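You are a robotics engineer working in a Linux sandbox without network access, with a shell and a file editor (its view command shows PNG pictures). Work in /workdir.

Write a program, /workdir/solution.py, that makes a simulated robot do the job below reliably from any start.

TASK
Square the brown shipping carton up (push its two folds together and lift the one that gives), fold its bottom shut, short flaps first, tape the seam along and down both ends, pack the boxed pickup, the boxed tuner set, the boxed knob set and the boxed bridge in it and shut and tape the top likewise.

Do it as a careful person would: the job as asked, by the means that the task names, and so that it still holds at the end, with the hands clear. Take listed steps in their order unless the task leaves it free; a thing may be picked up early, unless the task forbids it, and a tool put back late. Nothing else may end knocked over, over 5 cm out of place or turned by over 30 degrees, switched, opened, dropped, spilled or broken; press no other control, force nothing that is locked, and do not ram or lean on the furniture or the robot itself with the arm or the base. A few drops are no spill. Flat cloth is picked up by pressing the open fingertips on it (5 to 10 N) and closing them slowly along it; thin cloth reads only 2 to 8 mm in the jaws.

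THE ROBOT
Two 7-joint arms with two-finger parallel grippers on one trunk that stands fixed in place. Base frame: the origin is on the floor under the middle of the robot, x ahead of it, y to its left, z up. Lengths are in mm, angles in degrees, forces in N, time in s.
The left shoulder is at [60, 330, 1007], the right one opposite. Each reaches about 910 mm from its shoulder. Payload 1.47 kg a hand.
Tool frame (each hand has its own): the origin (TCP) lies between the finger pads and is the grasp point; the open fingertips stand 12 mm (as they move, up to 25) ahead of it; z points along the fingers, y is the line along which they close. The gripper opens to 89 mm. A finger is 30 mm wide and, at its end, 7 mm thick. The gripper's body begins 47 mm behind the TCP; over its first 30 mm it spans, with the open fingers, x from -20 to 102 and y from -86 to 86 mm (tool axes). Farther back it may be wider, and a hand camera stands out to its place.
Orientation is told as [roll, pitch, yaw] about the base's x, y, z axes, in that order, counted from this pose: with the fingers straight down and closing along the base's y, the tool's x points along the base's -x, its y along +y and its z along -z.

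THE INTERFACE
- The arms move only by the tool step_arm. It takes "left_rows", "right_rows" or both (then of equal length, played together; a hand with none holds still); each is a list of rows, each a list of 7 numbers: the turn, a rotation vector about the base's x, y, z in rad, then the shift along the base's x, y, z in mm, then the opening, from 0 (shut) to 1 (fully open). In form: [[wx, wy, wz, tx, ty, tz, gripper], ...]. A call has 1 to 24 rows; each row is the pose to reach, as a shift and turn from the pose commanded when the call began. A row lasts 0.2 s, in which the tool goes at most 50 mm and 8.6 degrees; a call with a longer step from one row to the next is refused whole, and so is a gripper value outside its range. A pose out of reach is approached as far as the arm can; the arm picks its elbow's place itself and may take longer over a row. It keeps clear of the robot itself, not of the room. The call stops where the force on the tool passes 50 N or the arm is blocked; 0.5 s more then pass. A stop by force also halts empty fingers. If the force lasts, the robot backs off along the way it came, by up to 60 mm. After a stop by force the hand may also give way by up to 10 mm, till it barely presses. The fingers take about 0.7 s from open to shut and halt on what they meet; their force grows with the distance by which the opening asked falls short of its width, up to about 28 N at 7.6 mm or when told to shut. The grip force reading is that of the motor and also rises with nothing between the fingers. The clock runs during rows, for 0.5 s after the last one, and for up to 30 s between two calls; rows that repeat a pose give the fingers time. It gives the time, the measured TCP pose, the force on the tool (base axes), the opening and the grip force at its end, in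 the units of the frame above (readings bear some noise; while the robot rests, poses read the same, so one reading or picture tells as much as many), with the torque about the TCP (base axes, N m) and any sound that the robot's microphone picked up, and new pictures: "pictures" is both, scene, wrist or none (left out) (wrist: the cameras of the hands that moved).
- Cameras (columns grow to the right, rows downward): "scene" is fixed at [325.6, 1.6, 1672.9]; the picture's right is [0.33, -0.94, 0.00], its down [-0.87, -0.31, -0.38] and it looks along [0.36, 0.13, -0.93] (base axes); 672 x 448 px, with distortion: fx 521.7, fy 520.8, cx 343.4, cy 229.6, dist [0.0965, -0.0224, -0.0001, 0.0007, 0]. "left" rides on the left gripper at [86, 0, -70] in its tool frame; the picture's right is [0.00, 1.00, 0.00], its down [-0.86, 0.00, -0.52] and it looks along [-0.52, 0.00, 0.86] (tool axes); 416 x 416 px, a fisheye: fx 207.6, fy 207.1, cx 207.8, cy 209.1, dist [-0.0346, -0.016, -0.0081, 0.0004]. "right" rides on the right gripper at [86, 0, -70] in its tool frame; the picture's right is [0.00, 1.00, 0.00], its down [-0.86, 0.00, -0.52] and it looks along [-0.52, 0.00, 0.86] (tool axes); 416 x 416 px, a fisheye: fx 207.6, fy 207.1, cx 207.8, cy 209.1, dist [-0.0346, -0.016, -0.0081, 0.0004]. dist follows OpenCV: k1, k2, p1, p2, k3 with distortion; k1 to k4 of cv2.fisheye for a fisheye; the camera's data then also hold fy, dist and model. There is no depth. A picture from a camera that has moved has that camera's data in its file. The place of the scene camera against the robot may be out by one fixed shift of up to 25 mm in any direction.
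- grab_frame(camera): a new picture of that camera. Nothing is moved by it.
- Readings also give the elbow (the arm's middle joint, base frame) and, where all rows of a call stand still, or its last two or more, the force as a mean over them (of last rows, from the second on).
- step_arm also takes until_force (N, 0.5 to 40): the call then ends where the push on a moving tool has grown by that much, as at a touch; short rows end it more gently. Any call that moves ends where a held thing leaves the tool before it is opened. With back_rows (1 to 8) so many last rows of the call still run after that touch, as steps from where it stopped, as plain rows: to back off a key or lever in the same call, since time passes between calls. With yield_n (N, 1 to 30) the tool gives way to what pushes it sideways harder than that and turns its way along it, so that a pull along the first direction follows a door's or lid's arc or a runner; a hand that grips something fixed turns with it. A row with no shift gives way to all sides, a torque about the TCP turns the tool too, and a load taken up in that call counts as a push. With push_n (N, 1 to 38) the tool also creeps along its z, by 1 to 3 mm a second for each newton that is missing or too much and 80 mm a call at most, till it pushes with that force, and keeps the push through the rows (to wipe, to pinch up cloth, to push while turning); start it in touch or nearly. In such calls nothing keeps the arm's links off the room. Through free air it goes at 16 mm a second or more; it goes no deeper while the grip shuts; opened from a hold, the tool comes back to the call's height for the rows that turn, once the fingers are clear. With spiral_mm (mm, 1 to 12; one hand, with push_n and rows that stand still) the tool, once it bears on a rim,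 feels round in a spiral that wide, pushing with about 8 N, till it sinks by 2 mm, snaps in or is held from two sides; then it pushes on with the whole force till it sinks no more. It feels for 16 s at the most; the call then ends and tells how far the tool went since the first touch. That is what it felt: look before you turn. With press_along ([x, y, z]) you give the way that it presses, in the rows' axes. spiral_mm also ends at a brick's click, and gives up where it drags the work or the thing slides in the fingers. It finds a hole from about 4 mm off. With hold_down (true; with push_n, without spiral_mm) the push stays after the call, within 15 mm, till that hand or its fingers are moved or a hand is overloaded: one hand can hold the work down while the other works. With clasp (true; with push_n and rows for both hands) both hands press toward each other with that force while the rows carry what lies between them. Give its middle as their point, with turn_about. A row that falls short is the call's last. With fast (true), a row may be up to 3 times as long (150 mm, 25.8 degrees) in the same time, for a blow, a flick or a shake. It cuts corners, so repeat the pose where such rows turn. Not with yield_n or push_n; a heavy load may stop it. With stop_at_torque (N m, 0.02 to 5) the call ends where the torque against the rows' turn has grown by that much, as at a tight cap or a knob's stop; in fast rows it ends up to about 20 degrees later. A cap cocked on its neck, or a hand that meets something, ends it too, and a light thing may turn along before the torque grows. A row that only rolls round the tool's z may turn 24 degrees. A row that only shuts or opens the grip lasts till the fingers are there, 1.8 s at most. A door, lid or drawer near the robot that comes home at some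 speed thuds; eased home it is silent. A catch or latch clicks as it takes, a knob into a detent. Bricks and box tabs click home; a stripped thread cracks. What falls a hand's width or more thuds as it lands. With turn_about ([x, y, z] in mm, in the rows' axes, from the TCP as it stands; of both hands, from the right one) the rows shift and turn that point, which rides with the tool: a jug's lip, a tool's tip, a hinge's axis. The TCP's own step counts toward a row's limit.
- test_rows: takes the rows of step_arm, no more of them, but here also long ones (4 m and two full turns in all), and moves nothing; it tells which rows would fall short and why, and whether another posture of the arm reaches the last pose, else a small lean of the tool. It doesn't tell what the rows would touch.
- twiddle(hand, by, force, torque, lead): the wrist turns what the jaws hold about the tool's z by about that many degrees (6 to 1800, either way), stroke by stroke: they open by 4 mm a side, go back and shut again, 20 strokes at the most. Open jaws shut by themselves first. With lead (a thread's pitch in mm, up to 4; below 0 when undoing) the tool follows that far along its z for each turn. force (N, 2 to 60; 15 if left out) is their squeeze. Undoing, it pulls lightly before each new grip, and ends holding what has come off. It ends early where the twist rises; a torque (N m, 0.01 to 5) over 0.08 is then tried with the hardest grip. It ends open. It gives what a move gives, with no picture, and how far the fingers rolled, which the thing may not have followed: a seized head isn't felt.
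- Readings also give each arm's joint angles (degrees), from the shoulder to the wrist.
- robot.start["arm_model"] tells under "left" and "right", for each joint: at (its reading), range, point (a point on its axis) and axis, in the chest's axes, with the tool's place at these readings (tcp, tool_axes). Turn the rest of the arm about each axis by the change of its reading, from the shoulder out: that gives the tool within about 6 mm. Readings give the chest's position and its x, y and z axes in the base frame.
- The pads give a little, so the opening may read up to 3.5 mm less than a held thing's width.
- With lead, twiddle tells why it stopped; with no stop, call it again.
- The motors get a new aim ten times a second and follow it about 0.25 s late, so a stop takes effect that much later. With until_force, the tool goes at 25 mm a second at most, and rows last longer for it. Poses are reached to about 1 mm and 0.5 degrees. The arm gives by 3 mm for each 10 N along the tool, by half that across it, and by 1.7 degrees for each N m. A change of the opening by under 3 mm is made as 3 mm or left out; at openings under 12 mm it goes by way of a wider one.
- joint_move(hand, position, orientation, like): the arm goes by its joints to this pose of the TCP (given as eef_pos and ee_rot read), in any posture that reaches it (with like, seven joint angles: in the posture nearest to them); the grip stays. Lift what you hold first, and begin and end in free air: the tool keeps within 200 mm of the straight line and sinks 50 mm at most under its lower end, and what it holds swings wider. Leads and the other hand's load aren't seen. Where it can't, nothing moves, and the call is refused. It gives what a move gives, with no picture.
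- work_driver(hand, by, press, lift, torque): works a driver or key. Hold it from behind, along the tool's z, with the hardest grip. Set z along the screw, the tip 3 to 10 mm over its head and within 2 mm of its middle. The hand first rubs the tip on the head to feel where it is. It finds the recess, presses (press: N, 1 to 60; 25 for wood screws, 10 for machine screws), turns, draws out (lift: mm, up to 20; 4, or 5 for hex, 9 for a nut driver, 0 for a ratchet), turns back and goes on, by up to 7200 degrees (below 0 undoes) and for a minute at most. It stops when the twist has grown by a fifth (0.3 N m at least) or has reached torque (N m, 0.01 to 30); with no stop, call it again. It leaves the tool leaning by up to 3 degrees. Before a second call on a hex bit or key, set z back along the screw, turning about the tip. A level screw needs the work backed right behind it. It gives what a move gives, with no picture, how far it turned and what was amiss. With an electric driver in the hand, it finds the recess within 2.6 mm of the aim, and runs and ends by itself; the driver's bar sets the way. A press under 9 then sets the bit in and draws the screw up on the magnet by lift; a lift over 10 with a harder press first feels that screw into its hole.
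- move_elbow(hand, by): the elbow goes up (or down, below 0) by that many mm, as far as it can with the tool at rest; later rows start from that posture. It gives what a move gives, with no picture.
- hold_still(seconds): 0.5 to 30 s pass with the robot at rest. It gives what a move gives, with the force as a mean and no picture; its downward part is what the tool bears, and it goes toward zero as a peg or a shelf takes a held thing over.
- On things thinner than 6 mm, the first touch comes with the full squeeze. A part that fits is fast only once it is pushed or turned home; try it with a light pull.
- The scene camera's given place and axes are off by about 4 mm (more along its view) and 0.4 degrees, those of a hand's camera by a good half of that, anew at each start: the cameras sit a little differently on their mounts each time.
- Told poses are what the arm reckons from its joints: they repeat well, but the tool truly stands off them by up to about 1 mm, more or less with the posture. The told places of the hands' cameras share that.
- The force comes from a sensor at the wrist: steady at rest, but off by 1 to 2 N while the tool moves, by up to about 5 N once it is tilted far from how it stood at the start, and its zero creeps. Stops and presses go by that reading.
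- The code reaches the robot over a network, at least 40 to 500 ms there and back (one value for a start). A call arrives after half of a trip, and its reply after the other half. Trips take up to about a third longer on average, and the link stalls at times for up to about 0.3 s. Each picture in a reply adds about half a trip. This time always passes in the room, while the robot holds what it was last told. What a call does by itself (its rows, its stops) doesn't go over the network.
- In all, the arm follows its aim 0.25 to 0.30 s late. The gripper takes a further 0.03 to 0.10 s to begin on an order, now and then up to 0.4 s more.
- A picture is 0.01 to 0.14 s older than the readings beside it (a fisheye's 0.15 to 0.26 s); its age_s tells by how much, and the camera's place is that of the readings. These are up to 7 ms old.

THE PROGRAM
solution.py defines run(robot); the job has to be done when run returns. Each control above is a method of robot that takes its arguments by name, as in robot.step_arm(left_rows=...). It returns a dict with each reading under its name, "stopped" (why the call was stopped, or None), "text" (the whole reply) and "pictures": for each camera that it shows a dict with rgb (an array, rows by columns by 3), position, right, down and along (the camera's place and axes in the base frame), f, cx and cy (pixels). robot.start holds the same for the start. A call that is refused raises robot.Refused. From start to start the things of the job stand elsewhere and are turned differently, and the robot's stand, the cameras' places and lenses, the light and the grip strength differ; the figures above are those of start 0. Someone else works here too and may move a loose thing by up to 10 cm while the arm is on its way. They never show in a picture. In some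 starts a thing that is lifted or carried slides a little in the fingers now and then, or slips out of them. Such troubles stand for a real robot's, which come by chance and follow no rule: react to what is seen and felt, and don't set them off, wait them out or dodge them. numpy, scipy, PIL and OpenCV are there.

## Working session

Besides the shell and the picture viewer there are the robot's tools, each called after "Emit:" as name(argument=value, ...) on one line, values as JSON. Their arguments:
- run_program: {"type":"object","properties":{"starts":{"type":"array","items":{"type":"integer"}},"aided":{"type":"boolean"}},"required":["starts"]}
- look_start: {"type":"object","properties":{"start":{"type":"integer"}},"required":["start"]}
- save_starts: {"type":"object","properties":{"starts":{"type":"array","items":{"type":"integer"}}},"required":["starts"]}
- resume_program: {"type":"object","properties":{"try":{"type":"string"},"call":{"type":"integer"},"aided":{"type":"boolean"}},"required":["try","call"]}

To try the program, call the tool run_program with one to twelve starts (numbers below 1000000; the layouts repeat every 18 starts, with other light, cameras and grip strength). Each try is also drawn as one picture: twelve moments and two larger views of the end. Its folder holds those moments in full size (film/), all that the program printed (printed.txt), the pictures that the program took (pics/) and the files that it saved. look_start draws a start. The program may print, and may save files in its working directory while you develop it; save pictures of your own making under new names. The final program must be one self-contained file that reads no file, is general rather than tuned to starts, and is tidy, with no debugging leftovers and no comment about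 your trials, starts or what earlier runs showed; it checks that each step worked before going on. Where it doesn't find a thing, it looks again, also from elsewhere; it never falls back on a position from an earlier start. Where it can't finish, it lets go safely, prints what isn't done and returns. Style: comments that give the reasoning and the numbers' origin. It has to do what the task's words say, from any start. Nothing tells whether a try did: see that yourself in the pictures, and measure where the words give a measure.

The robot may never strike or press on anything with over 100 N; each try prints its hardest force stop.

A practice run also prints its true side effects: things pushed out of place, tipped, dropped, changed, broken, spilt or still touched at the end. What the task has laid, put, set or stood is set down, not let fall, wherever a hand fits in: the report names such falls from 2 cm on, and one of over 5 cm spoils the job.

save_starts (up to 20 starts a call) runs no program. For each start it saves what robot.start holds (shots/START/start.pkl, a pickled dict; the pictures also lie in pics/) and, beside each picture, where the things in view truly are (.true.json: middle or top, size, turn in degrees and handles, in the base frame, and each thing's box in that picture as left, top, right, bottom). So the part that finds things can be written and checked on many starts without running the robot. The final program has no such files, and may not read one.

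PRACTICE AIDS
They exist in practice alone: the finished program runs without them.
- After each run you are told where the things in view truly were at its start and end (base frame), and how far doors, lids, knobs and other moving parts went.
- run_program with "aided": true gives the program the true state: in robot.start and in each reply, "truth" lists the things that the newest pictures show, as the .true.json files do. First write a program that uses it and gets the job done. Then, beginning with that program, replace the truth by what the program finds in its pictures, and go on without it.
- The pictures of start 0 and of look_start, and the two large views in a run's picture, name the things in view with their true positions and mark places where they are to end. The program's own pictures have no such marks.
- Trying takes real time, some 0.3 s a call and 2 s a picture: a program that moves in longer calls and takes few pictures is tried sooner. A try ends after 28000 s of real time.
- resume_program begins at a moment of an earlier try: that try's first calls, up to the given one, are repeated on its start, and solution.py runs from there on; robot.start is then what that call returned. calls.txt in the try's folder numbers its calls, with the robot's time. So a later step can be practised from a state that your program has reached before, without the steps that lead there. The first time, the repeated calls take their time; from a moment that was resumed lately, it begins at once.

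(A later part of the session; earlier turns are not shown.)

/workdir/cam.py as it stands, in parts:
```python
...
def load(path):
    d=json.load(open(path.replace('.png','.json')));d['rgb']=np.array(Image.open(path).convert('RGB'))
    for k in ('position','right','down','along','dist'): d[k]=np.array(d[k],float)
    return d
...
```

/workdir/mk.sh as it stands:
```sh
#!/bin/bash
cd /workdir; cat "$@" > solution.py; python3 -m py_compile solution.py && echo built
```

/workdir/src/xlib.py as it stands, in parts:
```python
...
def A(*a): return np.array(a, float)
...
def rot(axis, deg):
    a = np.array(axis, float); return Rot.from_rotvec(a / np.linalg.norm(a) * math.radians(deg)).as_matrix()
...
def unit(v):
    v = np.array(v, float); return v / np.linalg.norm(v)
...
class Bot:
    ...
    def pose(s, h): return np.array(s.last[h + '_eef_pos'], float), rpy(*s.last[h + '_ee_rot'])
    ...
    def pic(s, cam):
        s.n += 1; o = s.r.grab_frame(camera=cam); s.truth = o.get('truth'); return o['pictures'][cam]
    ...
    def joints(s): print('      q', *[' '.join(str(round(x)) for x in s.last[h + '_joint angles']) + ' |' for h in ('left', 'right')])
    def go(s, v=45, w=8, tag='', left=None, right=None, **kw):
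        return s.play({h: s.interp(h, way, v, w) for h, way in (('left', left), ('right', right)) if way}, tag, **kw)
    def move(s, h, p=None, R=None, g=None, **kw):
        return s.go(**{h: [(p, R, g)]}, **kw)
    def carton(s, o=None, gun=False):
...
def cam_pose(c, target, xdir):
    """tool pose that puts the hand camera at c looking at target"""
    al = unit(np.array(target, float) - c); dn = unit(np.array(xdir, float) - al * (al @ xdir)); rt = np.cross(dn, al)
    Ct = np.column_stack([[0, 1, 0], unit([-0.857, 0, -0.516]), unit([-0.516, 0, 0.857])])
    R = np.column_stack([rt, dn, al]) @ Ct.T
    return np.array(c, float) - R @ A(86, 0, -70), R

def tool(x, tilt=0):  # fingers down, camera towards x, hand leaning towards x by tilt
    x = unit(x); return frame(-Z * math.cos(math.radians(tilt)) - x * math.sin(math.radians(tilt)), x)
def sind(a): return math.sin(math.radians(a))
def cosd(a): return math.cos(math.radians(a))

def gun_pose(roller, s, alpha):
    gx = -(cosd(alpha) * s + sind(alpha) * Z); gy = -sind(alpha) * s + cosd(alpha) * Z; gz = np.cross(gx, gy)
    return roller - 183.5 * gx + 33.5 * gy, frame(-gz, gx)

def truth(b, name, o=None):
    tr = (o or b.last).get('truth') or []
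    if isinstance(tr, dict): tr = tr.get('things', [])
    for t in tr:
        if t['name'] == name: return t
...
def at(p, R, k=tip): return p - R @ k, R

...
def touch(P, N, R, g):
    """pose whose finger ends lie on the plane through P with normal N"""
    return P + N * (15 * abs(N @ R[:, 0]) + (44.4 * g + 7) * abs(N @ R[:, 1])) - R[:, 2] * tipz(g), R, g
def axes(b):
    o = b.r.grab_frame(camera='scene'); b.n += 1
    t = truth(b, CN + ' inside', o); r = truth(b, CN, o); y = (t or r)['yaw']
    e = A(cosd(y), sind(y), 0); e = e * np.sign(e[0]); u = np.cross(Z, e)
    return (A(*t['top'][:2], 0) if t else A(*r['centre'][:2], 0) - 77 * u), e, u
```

Emit:
resume_program(try="030_start13", call=55, aided=true)

```text
start 13: the program ran to its end; ended at 157 s after 12 calls; force stops 0; side effects: order front bottom is still touched; order gun is still touched; picture: runs/031_start13/film.png
truly, at the start (base frame, mm): boxed pickup middle [668.0, 209.0, 758.0], turned -90.0 degrees; brown shipping carton inside top [437.0, 99.0, 818.0], turned -95.0 degrees; boxed tuner set middle [670.0, 69.0, 757.0], turned -102.0 degrees; boxed knob set middle [658.0, -58.0, 755.0], turned 115.0 degrees; boxed bridge middle [736.0, -169.0, 754.0], turned 46.0 degrees; brown shipping carton left wall middle [484.0, 125.0, 748.0], turned to 2.0 degrees (shut 90.0, open 0.0); brown shipping carton left bottom flap middle [400.0, 133.0, 748.0], turned to 0.0 degrees (shut 90.0, open 0.0); brown shipping carton left top flap middle [569.0, 118.0, 748.0], turned to 0.0 degrees (shut 90.0, open 0.0); brown shipping carton back wall middle [469.0, -54.0, 751.0], turned to 178.0 degrees (shut 90.0, open 0.0); brown shipping carton front bottom flap middle [393.0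, 103.0, 742.0], turned to 0.0 degrees (shut 90.0, open 0.0); brown shipping carton back bottom flap middle [381.0, -47.0, 751.0], turned to 0.0 degrees (shut 90.0, open 0.0); wound copper coil middle [605.0, 400.0, 746.0], turned -90.0 degrees; brown shipping carton front top flap middle [570.0, 88.0, 742.0], turned to 0.0 degrees (shut 90.0, open 0.0); brown shipping carton back top flap middle [558.0, -61.0, 751.0], turned to 0.0 degrees (shut 90.0, open 0.0); red tape gun middle [544.0, -301.0, 769.0], turned -1.0 degrees; flat ceramic magnet middle [655.0, 400.0, 743.0], turned -90.0 degrees
truly, at the end (base frame, mm): brown shipping carton middle [450.0, 67.0, 866.0], turned 176.0 degrees; boxed tuner set middle [670.0, 69.0, 757.0], turned -102.0 degrees; boxed knob set middle [658.0, -58.0, 755.0], turned 115.0 degrees; boxed bridge middle [736.0, -169.0, 754.0], turned 46.0 degrees; brown shipping carton front bottom flap middle [447.0, 29.0, 923.0], turned to 80.7 degrees (shut 90.0, open 0.0); brown shipping carton left bottom flap middle [511.0, -13.0, 914.0], turned to 89.3 degrees (shut 90.0, open 0.0); red tape gun middle [371.0, -2.0, 1206.0], turned -2.0 degrees; brown shipping carton left wall middle [549.0, -17.0, 866.0], turned to 88.4 degrees (shut 90.0, open 0.0); brown shipping carton back bottom flap middle [438.0, -59.0, 944.0], turned to 45.6 degrees (shut 90.0, open 0.0); brown shipping carton right bottom flap middle [374.0, -6.0, 914.0], turned to 88.8 degrees (shut 90.0, open 0.0); brown shipping carton back wall middle [436.0, -86.0, 866.0], turned to 91.6 degrees (shut 90.0, open 0.0); brown shipping carton front top flap middle [449.0, 67.0, 778.0], turned to 0.3 degrees (shut 90.0, open 0.0); brown shipping carton left top flap middle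 [549.0, -17.0, 782.0], turned to 0.0 degrees (shut 90.0, open 0.0); brown shipping carton right wall middle [336.0, -3.0, 866.0], turned to 88.4 degrees (shut 90.0, open 0.0); brown shipping carton right top flap middle [336.0, -3.0, 782.0], turned to 0.2 degrees (shut 90.0, open 0.0); wound copper coil middle [605.0, 400.0, 746.0], turned -90.0 degrees
truly, parts that move: brown shipping carton left wall turns from 90 (shut) to 0 (open) degrees: 2 at the start, 2 to 88.8 on the way, 88.4 at the end; brown shipping carton left bottom flap turns from 90 (shut) to 0 (open) degrees: 0 at the start, 0 to 90 on the way, 89.3 at the end; brown shipping carton left top flap turns from 90 (shut) to 0 (open) degrees: 0 at the start, 0 to 0 on the way, 0 at the end; brown shipping carton back wall turns from 90 (shut) to 0 (open) degrees: 178 at the start, 91.2 to 178 on the way, 91.6 at the end; brown shipping carton front bottom flap turns from 90 (shut) to 0 (open) degrees: 0 at the start, 0 to 90.3 on the way, 80.7 at the end; brown shipping carton back bottom flap turns from 90 (shut) to 0 (open) degrees: 0 at the start, 0 to 90.3 on the way, 45.6 at the end; brown shipping carton front top flap turns from 90 (shut) to 0 (open) degrees: 0 at the start, -1.8 to 1.5 on the way, 0.3 at the end; brown shipping carton back top flap turns from 90 (shut) to 0 (open) degrees: 0 at the start, 0 to 0 on the way, 0 at the end
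[1]  t=132.2    l 502.6 48.5 955.8 | 0 -40 -94 | F 0.4 -0.3 0.4 | w 44.6
[2]  t=133.2    l 504.0 48.0 947.6 | 0 -40 -94 | F 0.1 -0.2 2.8 | w 44.6
      backB=49.4 frontB=89.2 frontT=0.5 leftB=89.7 leftW=88.3 rightB=89.6 root[451.0, 68.0, 866.0] yaw176.0 tilt90
[3]  t=138.3    r 226.1 6.8 1073.5 | -90 -39 176 | F -0.3 0.0 3.7 | w 22.0
      T [-0.06, -0.79, -0.19] LF [-0.9, -0.1, 3.2]
      q 34 6 -15 121 52 55 73 | 30 -56 14 174 122 59 5 |
[4]  t=142.5    r 199.8 8.9 1053.5 | -90 -33 177 | F -2.0 -0.2 7.3 | w 23.0
      T [0.0, -1.19, -0.14] LF [0.1, 1.0, 3.1]
      q 34 6 -15 121 52 55 73 | 89 -64 -37 170 136 19 -48 |
[5]  t=144.1    r 199.6 9.0 1031.4 | -91 -32 177 | F -2.4 0.5 7.9 | w 28.1
      T [-0.01, -1.42, -0.07] LF [0.4, -0.1, 2.9]
[6]  t=145.8    r 199.9 9.2 1007.0 | -91 -32 177 | F -2.7 0.7 8.1 | w 32.8
      T [0.05, -1.74, -0.09] LF [0.4, 0.4, 2.8]
      backB=45.6 frontB=90.3 frontT=0.3 leftB=90 leftW=88.8 rightB=90 rightT=0.2 root[449.0, 67.0, 866.0] yaw176.0 tilt90
      q 34 6 -15 121 52 54 73 | 88 -57 -45 175 131 30 -53 |
[7]  t=147.1    r 216.8 8.3 1021.6 | -91 -38 177 | F -2.5 0.3 9.1 | w 34.6
      T [0.0, -1.78, -0.09] LF [0.2, 0.2, 2.7]
[8]  t=148.3    r 236.0 7.1 1035.6 | -91 -45 177 | F -2.4 0.4 10.5 | w 36.0
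      T [0.02, -1.92, -0.14] LF [0.1, 0.3, 2.9]
[9]  t=149.6    r 255.7 5.8 1047.1 | -91 -52 177 | F -2.6 0.5 12.6 | w 38.2
      T [0.08, -2.19, -0.12] LF [0.0, 0.1, 2.7]
[10]  t=150.8    r 276.7 4.5 1056.8 | -91 -58 177 | F -3.6 -0.1 16.6 | w 40.0
      T [-0.01, -2.4, -0.13] LF [-0.1, 0.6, 2.9]
[11]  t=152.7    r 243.0 6.2 1050.5 | -91 -56 177 | F 0.3 0.0 10.0 | w 40.7
      T [0.0, -2.04, -0.13] LF [0.0, 0.1, 2.8]
[12]  t=156.7    r 332.1 -0.1 1240.8 | -90 -60 176 | F -1.3 0.3 -4.1 | w 22.0
      T [0.0, 0.27, -0.17] LF [-1.5, 1.1, 7.6]
      backB=45.6 frontB=80.7 frontT=0.3 leftB=89.3 leftW=88.4 rightB=88.8 rightT=0.2 root[450.0, 67.0, 866.0] yaw176.0 tilt90
```

```bash
cd /workdir && ls runs/031_start13/film runs/031_start13/pics; python3 - <<'E'
from PIL import Image
import glob
fs=sorted(glob.glob('/workdir/runs/031_start13/film/*'))[:6]+sorted(glob.glob('/workdir/runs/031_start13/pics/*scene.png'))[-2:]
W=Image.new('RGB',(4*440,2*520))
for i,f in enumerate(fs):
    im=Image.open(f).convert('RGB'); k=im.width/672
    W.paste(im.crop((int(260*k),int(110*k),int(480*k),int(370*k))).resize((440,520),Image.BICUBIC),(i%4*440,i//4*520))
W.save('/workdir/tmp/m.png')
E
```

```text
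runs/031_start13/film:
00_105s.png
01_111s.png
02_111s.png
03_120s.png
04_130s.png
05_130s.png
06_138s.png
07_138s.png
08_146s.png
09_157s.png
10_157s.png
11_157s.png

runs/031_start13/pics:
082_left.json
082_left.png
082_scene.json
082_scene.png
089_scene.json
089_scene.png
095_scene.json
095_scene.png
```

View /workdir/tmp/m.png

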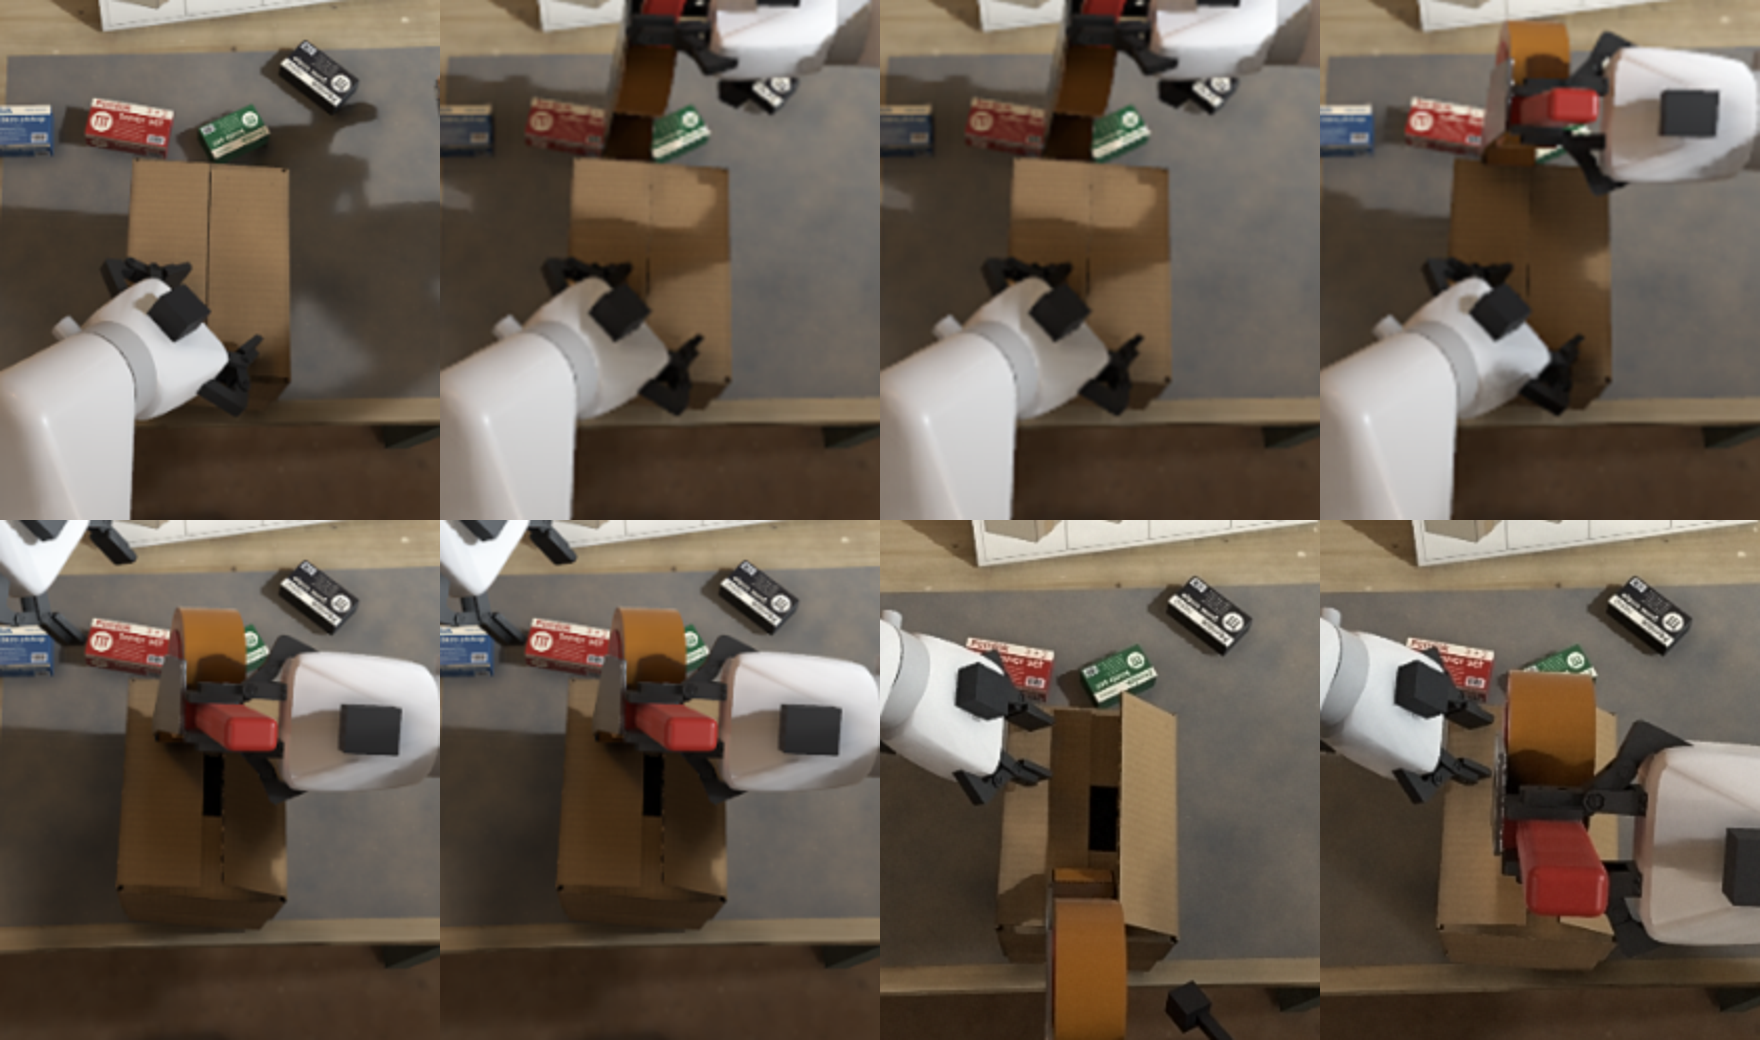

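```bash
cd /workdir && paste <(tail -14 runs/030_start13/calls.txt) <(sed -n 42,55p runs/031_start13/calls.txt); ls runs/030_start13/film; python3 - <<'E'
from PIL import Image
import glob
fs=sorted(glob.glob('/workdir/runs/030_start13/film/*'))
fs=[fs[i] for i in (1,3,6,11)]
g=sorted(glob.glob('/workdir/runs/031_start13/film/*')); fs+=[g[i] for i in (1,3,4)]+['/workdir/runs/031_start13/pics/082_left.png']
print(fs)
W=Image.new('RGB',(4*440,2*520))
for i,f in enumerate(fs):
    im=Image.open(f).convert('RGB'); k=im.width/672
    im=im.crop((100,100,260,289)).rotate(180) if 'left' in f else im.crop((int(260*k),int(110*k),int(480*k),int(370*k)))
    W.paste(im.resize((440,520),Image.BICUBIC),(i%4*440,i//4*520))
W.save('/workdir/tmp/m.png')
E
```

```text
42 95.5 s step_arm	42 95.5 s step_arm
43 97.0 s step_arm	43 97.0 s step_arm
44 99.2 s step_arm	44 99.2 s step_arm
45 104.7 s step_arm	45 104.7 s step_arm
46 109.7 s step_arm	46 109.7 s step_arm
47 111.4 s step_arm	47 111.4 s step_arm
48 112.7 s step_arm	48 112.7 s step_arm
49 114.3 s step_arm	49 114.3 s step_arm
50 116.1 s step_arm	50 116.1 s step_arm
51 120.2 s step_arm	51 120.5 s step_arm
52 121.8 s step_arm	52 122.1 s step_arm
53 124.4 s step_arm	53 123.9 s step_arm
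54 126.2 s step_arm	54 125.5 s step_arm
55 130.7 s step_arm	55 130.0 s step_arm
00_77s.png
01_85s.png
02_94s.png
03_99s.png
04_105s.png
05_110s.png
06_116s.png
07_122s.png
08_124s.png
09_126s.png
10_131s.png
11_131s.png
['/workdir/runs/030_start13/film/01_85s.png', '/workdir/runs/030_start13/film/03_99s.png', '/workdir/runs/030_start13/film/06_116s.png', '/workdir/runs/030_start13/film/11_131s.png', '/workdir/runs/031_start13/film/01_111s.png', '/workdir/runs/031_start13/film/03_120s.png', '/workdir/runs/031_start13/film/04_130s.png', '/workdir/runs/031_start13/pics/082_left.png']
```

View /workdir/tmp/m.png

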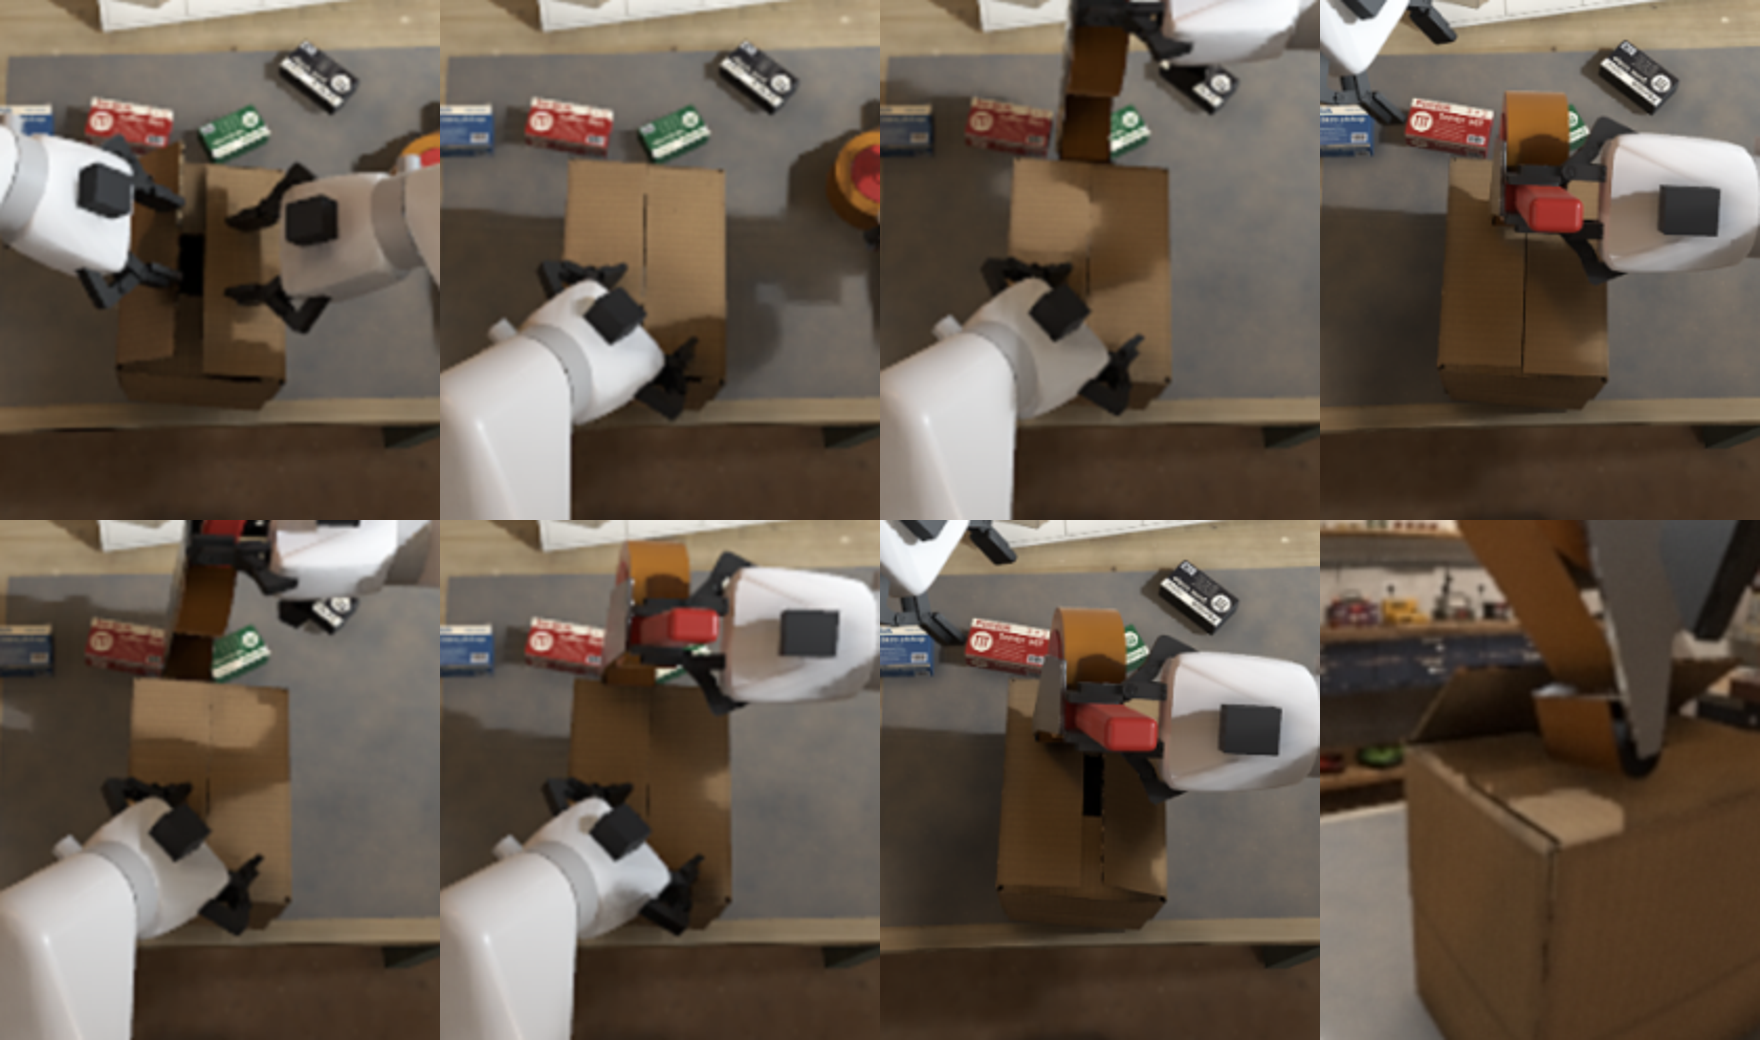

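```bash
cd /workdir
cat > src/g8.py <<'E'
def run(robot):
    b = Bot(robot)
    c, e, u = axes(b); c = c + 866 * Z - 2.5 * e; s = -e
    n = unit(u - e); RH = tool(n, 45); hold = lambda z: at(c - 60 * e + z * Z, RH, A(15, 0, 12)) + (1.,)
    gx = rot(Z, -1) @ X; gy = np.cross(Z, gx); g = A(479.7, -316.9, 771) + 22 * gx
    b.go(left=[hold(49)], right=[(g, None)], v=12); b.carton()
    b.move('right', g=0.0); b.pic('right'); p0, R0_ = b.cmd['right']
    piv = g - 45 * gy - 31 * Z
    up = [(piv + rot(gx, a) @ (p0 - piv), rot(gx, a) @ R0_) for a in range(5, 56, 10)]
    b.go(right=up + [(up[-1][0] + 30 * Z, rot(gx, 70) @ R0_), gun_pose(A(630, -220, 860), s, 45), gun_pose(c + 170 * e - 100 * u + 10 * Z, s, 90)], v=25, w=5, pictures='both')
    t = truth(b, 'red tape gun'); p, R = b.pose('right')
    C = R.T @ (A(*t['centre']) - p); H = R.T @ (A(*t['handles'][0]) - p); d = math.degrees(math.atan2((C - H)[2], (C - H)[0])); print('C', C, 'H', H, d)
    Rg = rot(Y, -d); pg = C - Rg @ A(42, C[1], 0); print(pg)
    def G(x, z, a, th=0, f=0):
        """roller touches at (x, z) with the normal th from +e towards up"""
        n = cosd(th) * e + sind(th) * Z; gx = -(cosd(a) * s + sind(a) * Z); gy = -sind(a) * s + cosd(a) * Z
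        F = f * n; P = c + x * e + z * Z + 12 * n - gy * (F @ gy) / .59 - gx * (F @ gx) / 1.6 + 3 * cosd(a) * gy
        p, R = gun_pose(P, s, a); R = R @ Rg.T
        return p - R @ pg, R
    def rep(): print('      T', b.last['right_ft_torque'], 'LF', b.last['left_ft_force'])
    b.go(right=[G(125, 5, 102)], v=25)
    b.go(right=[G(108.5, 5, 102, 0, 4.5)], v=4); rep()
    b.go(right=[G(108.5, 52, 100, 0, 4.5)] + [G(107, 54, 100 - th / 3, th, 4.5 + th / 45) for th in range(15, 91, 15)] + [G(40, 54.5, 64, 90, 6.5)], v=8, w=4); rep(); b.carton()
    p, R = b.cmd['left']; R2 = tool(u, 40)
    b.go(left=[(p + 40 * Z + 20 * u, R), (p + 50 * Z + 110 * u, R), (c + 30 * e + 110 * u + 110 * Z, R2, .5), touch(c + 55 * e + 50 * u + 62 * Z, Z, R2, .5)]); b.carton()
    b.go(left=[touch(c + 55 * e + 50 * u + 48 * Z, Z, R2, .5)], v=4); b.carton()
    b.go(right=[G(-30, 54.5, 52, 90, 6), G(-105, 54.5, 40, 90, 5)], v=10, w=4, pictures='scene'); rep()
    b.go(right=[G(-107, 54, 40 - (th - 90) / 18, th, 5) for th in range(105, 181, 15)], v=5, w=4); rep()
    b.go(right=[G(-108.5, 5, 35, 180, 5)], v=6, pictures='scene'); rep(); b.carton(); b.joints()
    for a in (45, 55, 65): b.go(right=[G(-108.5, 5, a, 180, 5)], w=3); rep()
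    b.go(right=[G(-130, 5, 60, 180)], v=6); rep()
    b.go(right=[G(-150, 100, 60, 180), G(-50, 200, 60)], v=15); rep(); b.carton()
    p, R = b.cmd['left']
    b.go(right=[gun_pose(A(630, -250, 900), s, 45)], left=[(p + 40 * Z, R), (p + 60 * Z - 150 * e + 60 * u, tool(u - e, 20)), cam_pose(c - 220 * e + 150 * u + 130 * Z, c - 100 * e + 60 * Z, Z)], pictures='both'); b.carton()
E
./mk.sh src/xlib.py src/g8.py
```

```text
built
```

Emit:
resume_program(try="029_start13", call=41, aided=true)

```text
start 13: the program ran to its end; ended at 148 s after 22 calls; force stops 0; side effects: order gun is still touched; picture: runs/032_start13/film.png
truly, at the start (base frame, mm): boxed pickup middle [668.0, 209.0, 758.0], turned -90.0 degrees; brown shipping carton inside top [437.0, 99.0, 818.0], turned -95.0 degrees; boxed tuner set middle [670.0, 69.0, 757.0], turned -102.0 degrees; boxed knob set middle [658.0, -58.0, 755.0], turned 115.0 degrees; boxed bridge middle [736.0, -169.0, 754.0], turned 46.0 degrees; brown shipping carton left wall middle [484.0, 125.0, 748.0], turned to 2.0 degrees (shut 90.0, open 0.0); brown shipping carton left bottom flap middle [400.0, 133.0, 748.0], turned to 0.0 degrees (shut 90.0, open 0.0); brown shipping carton left top flap middle [569.0, 118.0, 748.0], turned to 0.0 degrees (shut 90.0, open 0.0); brown shipping carton back wall middle [469.0, -54.0, 751.0], turned to 178.0 degrees (shut 90.0, open 0.0); brown shipping carton front bottom flap middle [393.0, 103.0, 742.0], turned to 0.0 degrees (shut 90.0, open 0.0); brown shipping carton back bottom flap middle [381.0, -47.0, 751.0], turned to 0.0 degrees (shut 90.0, open 0.0); wound copper coil middle [605.0, 400.0, 746.0], turned -90.0 degrees; brown shipping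 carton front top flap middle [570.0, 88.0, 742.0], turned to 0.0 degrees (shut 90.0, open 0.0); brown shipping carton back top flap middle [558.0, -61.0, 751.0], turned to 0.0 degrees (shut 90.0, open 0.0); red tape gun middle [544.0, -301.0, 769.0], turned -1.0 degrees; flat ceramic magnet middle [655.0, 400.0, 743.0], turned -90.0 degrees
truly, at the end (base frame, mm): brown shipping carton middle [453.0, 73.0, 866.0], turned 179.0 degrees; boxed pickup middle [668.0, 209.0, 758.0], turned -90.0 degrees; brown shipping carton inside top [452.0, -3.0, 911.0], turned 179.0 degrees; boxed tuner set middle [670.0, 69.0, 757.0], turned -102.0 degrees; boxed knob set middle [658.0, -58.0, 755.0], turned 115.0 degrees; boxed bridge middle [736.0, -169.0, 754.0], turned 46.0 degrees; red tape gun middle [565.0, -246.0, 1037.0], turned -8.0 degrees; brown shipping carton right bottom flap middle [381.0, -4.0, 913.0], turned to 90.0 degrees (shut 90.0, open 0.0); brown shipping carton right wall middle [342.0, -2.0, 866.0], turned to 87.9 degrees (shut 90.0, open 0.0); brown shipping carton front bottom flap middle [452.0, 35.0, 917.0], turned to 90.3 degrees (shut 90.0, open 0.0); brown shipping carton back bottom flap middle [446.0, -42.0, 917.0], turned to 90.3 degrees (shut 90.0, open 0.0); brown shipping carton right top flap middle [342.0, -2.0, 782.0], turned to 0.2 degrees (shut 90.0, open 0.0); brown shipping carton left bottom flap middle [518.0, -3.0, 913.0], turned to 90.0 degrees (shut 90.0, open 0.0); brown shipping carton back wall middle [446.0, -80.0, 866.0], turned to 92.1 degrees (shut 90.0, open 0.0); brown shipping carton front top flap middle [453.0, 72.0, 778.0], turned to 1.8 degrees (shut 90.0, open 0.0); brown shipping carton left wall middle [556.0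, -5.0, 866.0], turned to 87.9 degrees (shut 90.0, open 0.0)
truly, parts that move: brown shipping carton left wall turns from 90 (shut) to 0 (open) degrees: 2 at the start, 2 to 87.9 on the way, 87.9 at the end; brown shipping carton left bottom flap turns from 90 (shut) to 0 (open) degrees: 0 at the start, 0 to 90 on the way, 90 at the end; brown shipping carton left top flap turns from 90 (shut) to 0 (open) degrees: 0 at the start, 0 to 0 on the way, 0 at the end; brown shipping carton back wall turns from 90 (shut) to 0 (open) degrees: 178 at the start, 92.1 to 178 on the way, 92.1 at the end; brown shipping carton front bottom flap turns from 90 (shut) to 0 (open) degrees: 0 at the start, 0 to 90.3 on the way, 90.3 at the end; brown shipping carton back bottom flap turns from 90 (shut) to 0 (open) degrees: 0 at the start, 0 to 90.3 on the way, 90.3 at the end; brown shipping carton front top flap turns from 90 (shut) to 0 (open) degrees: 0 at the start, 0 to 3.3 on the way, 1.8 at the end; brown shipping carton back top flap turns from 90 (shut) to 0 (open) degrees: 0 at the start, -0.2 to 2.1 on the way, -0.2 at the end
 -0.4   1.4] -0.42544667555123267
[2. 0. 1.]
[7]  t=107.2    r 650.3 -19.1 1045.1 | 90 -78 -4 | F -1.1 0.1 -3.9 | w 22.0
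[8]  t=109.1  heard: rip  r 628.6 -19.4 1047.2 | 90 -79 -5 | F 3.6 0.1 -3.7 | w 22.0
      T [-0.07, -0.7, -0.2] LF [-0.5, -0.8, 10.5]
[10]  t=117.6  heard: rip, rip  r 429.9 -2.9 1111.0 | -90 -64 177 | F -0.2 0.3 2.8 | w 22.0
      T [0.08, -0.28, -0.11] LF [1.9, -1.2, 8.3]
      backB=90.3 frontB=90.3 frontT=2.7 leftB=90 leftW=87.9 rightB=90 rightT=0.2 root[450.0, 74.0, 866.0] yaw176.0 tilt90
   (left tool, row 2 )
[12]  t=122.1    l 502.5 57.1 954.9 | 0 -40 -94 | F 0.4 -0.1 0.9 | w 43.9
      backB=90.3 frontB=90.3 frontT=2.6 leftB=90 leftW=87.9 rightB=90 root[450.0, 74.0, 866.0] yaw176.0 tilt90
[13]  t=123.5    l 502.9 56.5 946.9 | 0 -40 -94 | F -2.2 -0.2 10.2 | w 44.3
      backB=90.3 frontB=90.3 frontT=2.4 leftB=90 leftW=87.9 rightB=90 root[450.0, 74.0, 866.0] yaw176.0 tilt90
[14]  t=129.4  heard: rip, rip, rip, rip  r 215.9 11.7 1074.4 | -90 -40 176 | F -1.3 0.3 -1.9 | w 22.0
      T [-0.04, 0.06, -0.15] LF [-2.2, -0.4, 10.0]
[15]  t=131.5    r 197.4 13.0 1060.8 | -90 -35 176 | F -2.2 0.5 -2.5 | w 22.0
      T [-0.03, 0.31, -0.1] LF [-2.1, -0.4, 10.1]
[16]  t=133.9    r 196.3 13.3 1011.5 | -90 -35 176 | F -1.2 0.1 -4.1 | w 22.0
      T [-0.01, 0.34, -0.14] LF [1.9, -0.5, 8.5]
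      backB=90.3 frontB=90.3 frontT=2.2 leftB=90 leftW=87.9 rightB=90 root[455.0, 73.0, 866.0] yaw179.0 tilt90
      q 51 7 -34 121 54 56 71 | 54 -48 -3 179 134 50 -24 |
[17]  t=135.5    r 223.0 11.3 1032.2 | -90 -45 176 | F -1.9 0.4 -4.5 | w 22.0
      T [0.05, 0.4, -0.18] LF [1.5, 0.0, 8.8]
[18]  t=136.9  heard: snap  r 250.5 9.6 1047.5 | -90 -55 177 | F -4.9 0.7 -3.4 | w 22.0
      T [0.14, 0.79, 0.06] LF [2.0, -0.4, 8.7]
[19]  t=138.3    r 281.0 8.0 1057.3 | -90 -66 177 | F -6.2 1.5 -3.4 | w 22.3
      T [0.19, 0.97, -0.03] LF [2.8, -0.8, 8.0]
[20]  t=140.6    r 239.1 10.3 1051.2 | -90 -60 177 | F -1.2 0.1 -3.7 | w 22.0
      T [-0.07, 0.27, -0.14] LF [2.3, -0.5, 8.3]
[21]  t=145.0    r 342.5 3.4 1246.1 | -90 -60 176 | F -1.0 0.3 -4.2 | w 22.0
      T [0.01, 0.26, -0.11] LF [1.8, -0.4, 8.5]
      backB=90.3 frontB=90.3 frontT=2.1 leftB=90 leftW=87.9 rightB=90 root[455.0, 73.0, 866.0] yaw179.0 tilt90
[22]  t=147.8    l 297.1 70.4 995.1 | 0 -39 -56 | F 0.2 -0.5 0.1 | w 43.9  r 523.1 -242.1 1055.7 | -89 -45 176 | F -1.2 0.2 -3.8 | w 22.0
      backB=90.3 frontB=90.3 frontT=1.8 leftB=90 leftW=87.9 rightB=90 rightT=0.2 root[453.0, 73.0, 866.0] yaw179.0 tilt90
```

```bash
cd /workdir && head -8 runs/032_start13/printed.txt | cut -c1-200; python3 - <<'E'
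from PIL import Image
import glob
s=Image.open(sorted(glob.glob('/workdir/runs/032_start13/pics/*scene.png'))[-1]).crop((260,130,480,370)).resize((770,840),Image.BICUBIC)
l=Image.open(sorted(glob.glob('/workdir/runs/032_start13/pics/*left.png'))[-1]).crop((100,70,320,310)).rotate(180).resize((770,840),Image.BICUBIC)
W=Image.new('RGB',(1540,840));W.paste(s,(0,0));W.paste(l,(770,0));W.save('/workdir/tmp/m.png')
E
```

```text
[2]  t=96.0    l 386.0 -3.2 939.0 | 0 -45 -49 | F -0.5 -1.6 10.6 | w 90.0  r 501.0 -317.3 770.5 | 0 0 179 | F -0.7 -0.2 0.1 | w 35.3
      backB=87.6 backT=0.1 frontB=89.2 frontT=2.7 leftB=89.7 rightB=89.6 rightT=0.2 rightW=87.9 root[451.0, 73.0, 866.0] yaw176.0 tilt90
[3]  t=97.3    r 500.9 -317.3 770.6 | 0 0 179 | F -1.4 -0.3 1.3 | w 22.0
[6]  t=105.3    r 639.7 -117.4 1059.9 | -74 -90 160 | F -1.3 0.2 -3.7 | w 22.0
C [ 44.  -17.2   0.7] H [-49.1  -0.4   1.4] -0.42544667555123267
[2. 0. 1.]
[7]  t=107.2    r 650.3 -19.1 1045.1 | 90 -78 -4 | F -1.1 0.1 -3.9 | w 22.0
[8]  t=109.1  heard: rip  r 628.6 -19.4 1047.2 | 90 -79 -5 | F 3.6 0.1 -3.7 | w 22.0
```

View /workdir/tmp/m.png

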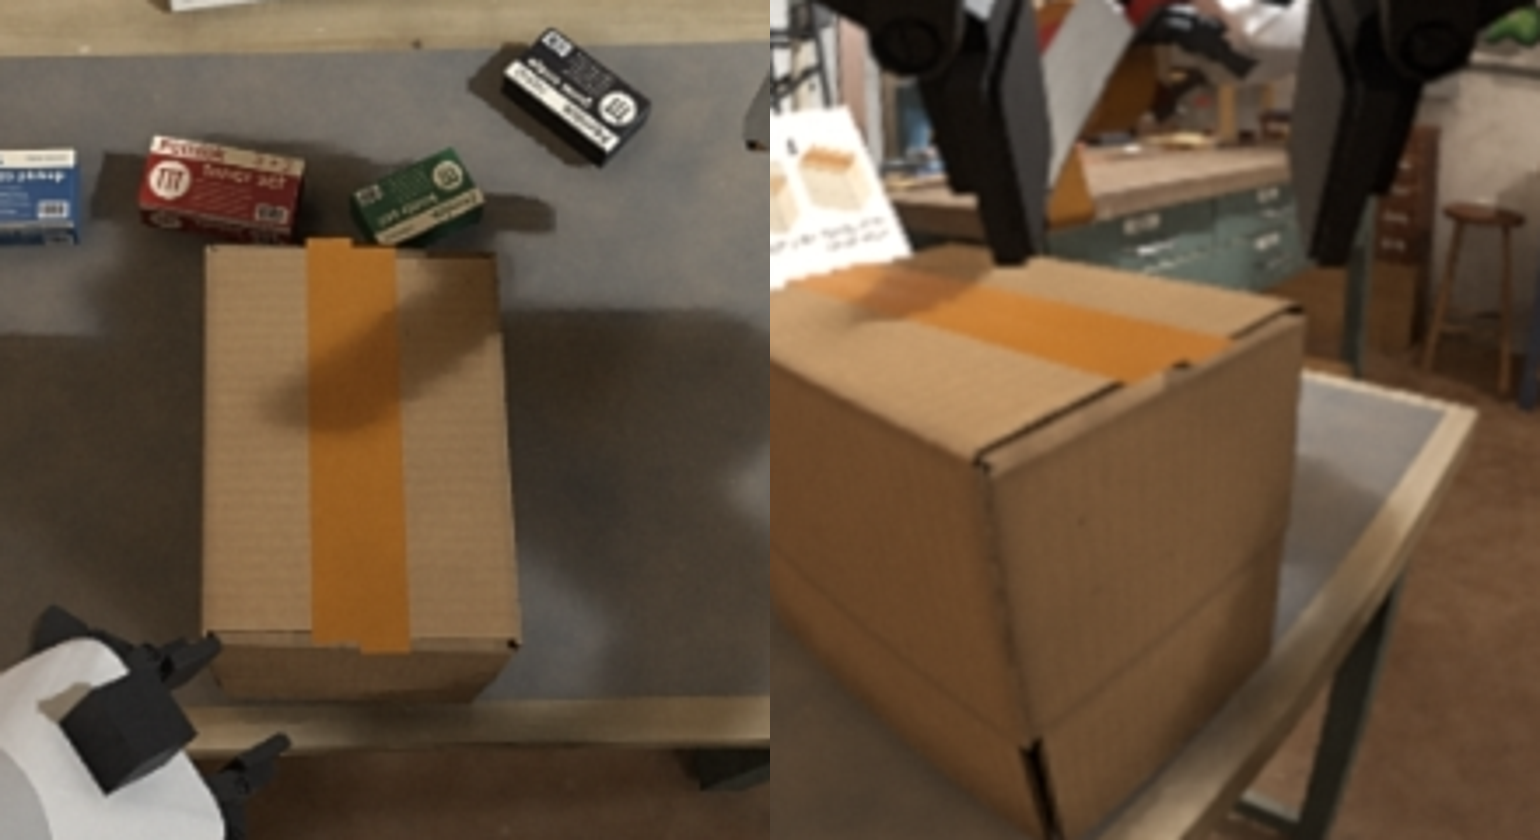

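```bash
cd /workdir
python3 - <<'E'
import json,glob,numpy as np,pickle
for s in range(18):
    T={}
    for f in glob.glob(f'/workdir/shots/{s}/pics/*.true.json'):
        for t in json.load(open(f))['things']: T[t['name']]=t
    w=T.get('brown shipping carton back wall'); v=-np.array(w['axis']); v/=np.linalg.norm(v); u=np.cross([0,0,1],v); c=np.array(w['pivot'])+180*u
    coil=T.get('wound copper coil',{}).get('centre',[np.nan]*3)
    g=T['red tape gun']
    print(s,'edge',coil[0]-290,'matL',coil[1]-175,'C %.0f %.0f y%.0f'%(c[0],c[1],np.degrees(np.arctan2(v[1],v[0]))),'G %.0f %.0f %.0f'%(*g['centre'][:2],g['yaw']),' '.join('%s %.0f %.0f %.0f'%(n[6],*T[n]['centre'][:2],T[n]['yaw']) for n in ('boxed pickup','boxed tuner set','boxed knob set','boxed bridge') if n in T))
st=pickle.load(open('/workdir/shots/0/start.pkl','rb')); print(st.keys()); print(st['arm_model']['left'] if not isinstance(st['arm_model']['left'],dict) else {k:(v if k!='joints' else v[:2]) for k,v in st['arm_model']['left'].items()}); print({k:v for k,v in st['pictures']['left'].items() if k!='rgb'})
E
```

```text
0 edge 415.0 matL 325.0 C 615 45 y-0 G 614 -232 0 p 758 323 79 t 822 186 -99 k 638 279 81 b 824 -74 12
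1 edge nan matL nan C 501 -63 y-24 G 578 -278 1 p 736 195 -135 t 604 268 -77 k 732 52 118 b 710 -127 -95
2 edge 315.0 matL 125.0 C 487 -192 y8 G 528 -424 -8 p 536 107 -160 t 686 133 -130 k 726 -194 38 b 756 -336 -128
3 edge 215.0 matL 275.0 C 393 84 y-12 G 396 -257 -4 p 625 246 -153 t 688 113 88 k 555 -67 111 b 694 -188 -118
4 edge 365.0 matL 175.0 C 558 98 y-172 G 585 -388 -4 p 758 165 -164 t 781 -78 -122 k 564 -168 90 b 670 -233 -12Traceback (most recent call last):
  File "<stdin>", line 8, in <module>
KeyError: 'red tape gun'
```

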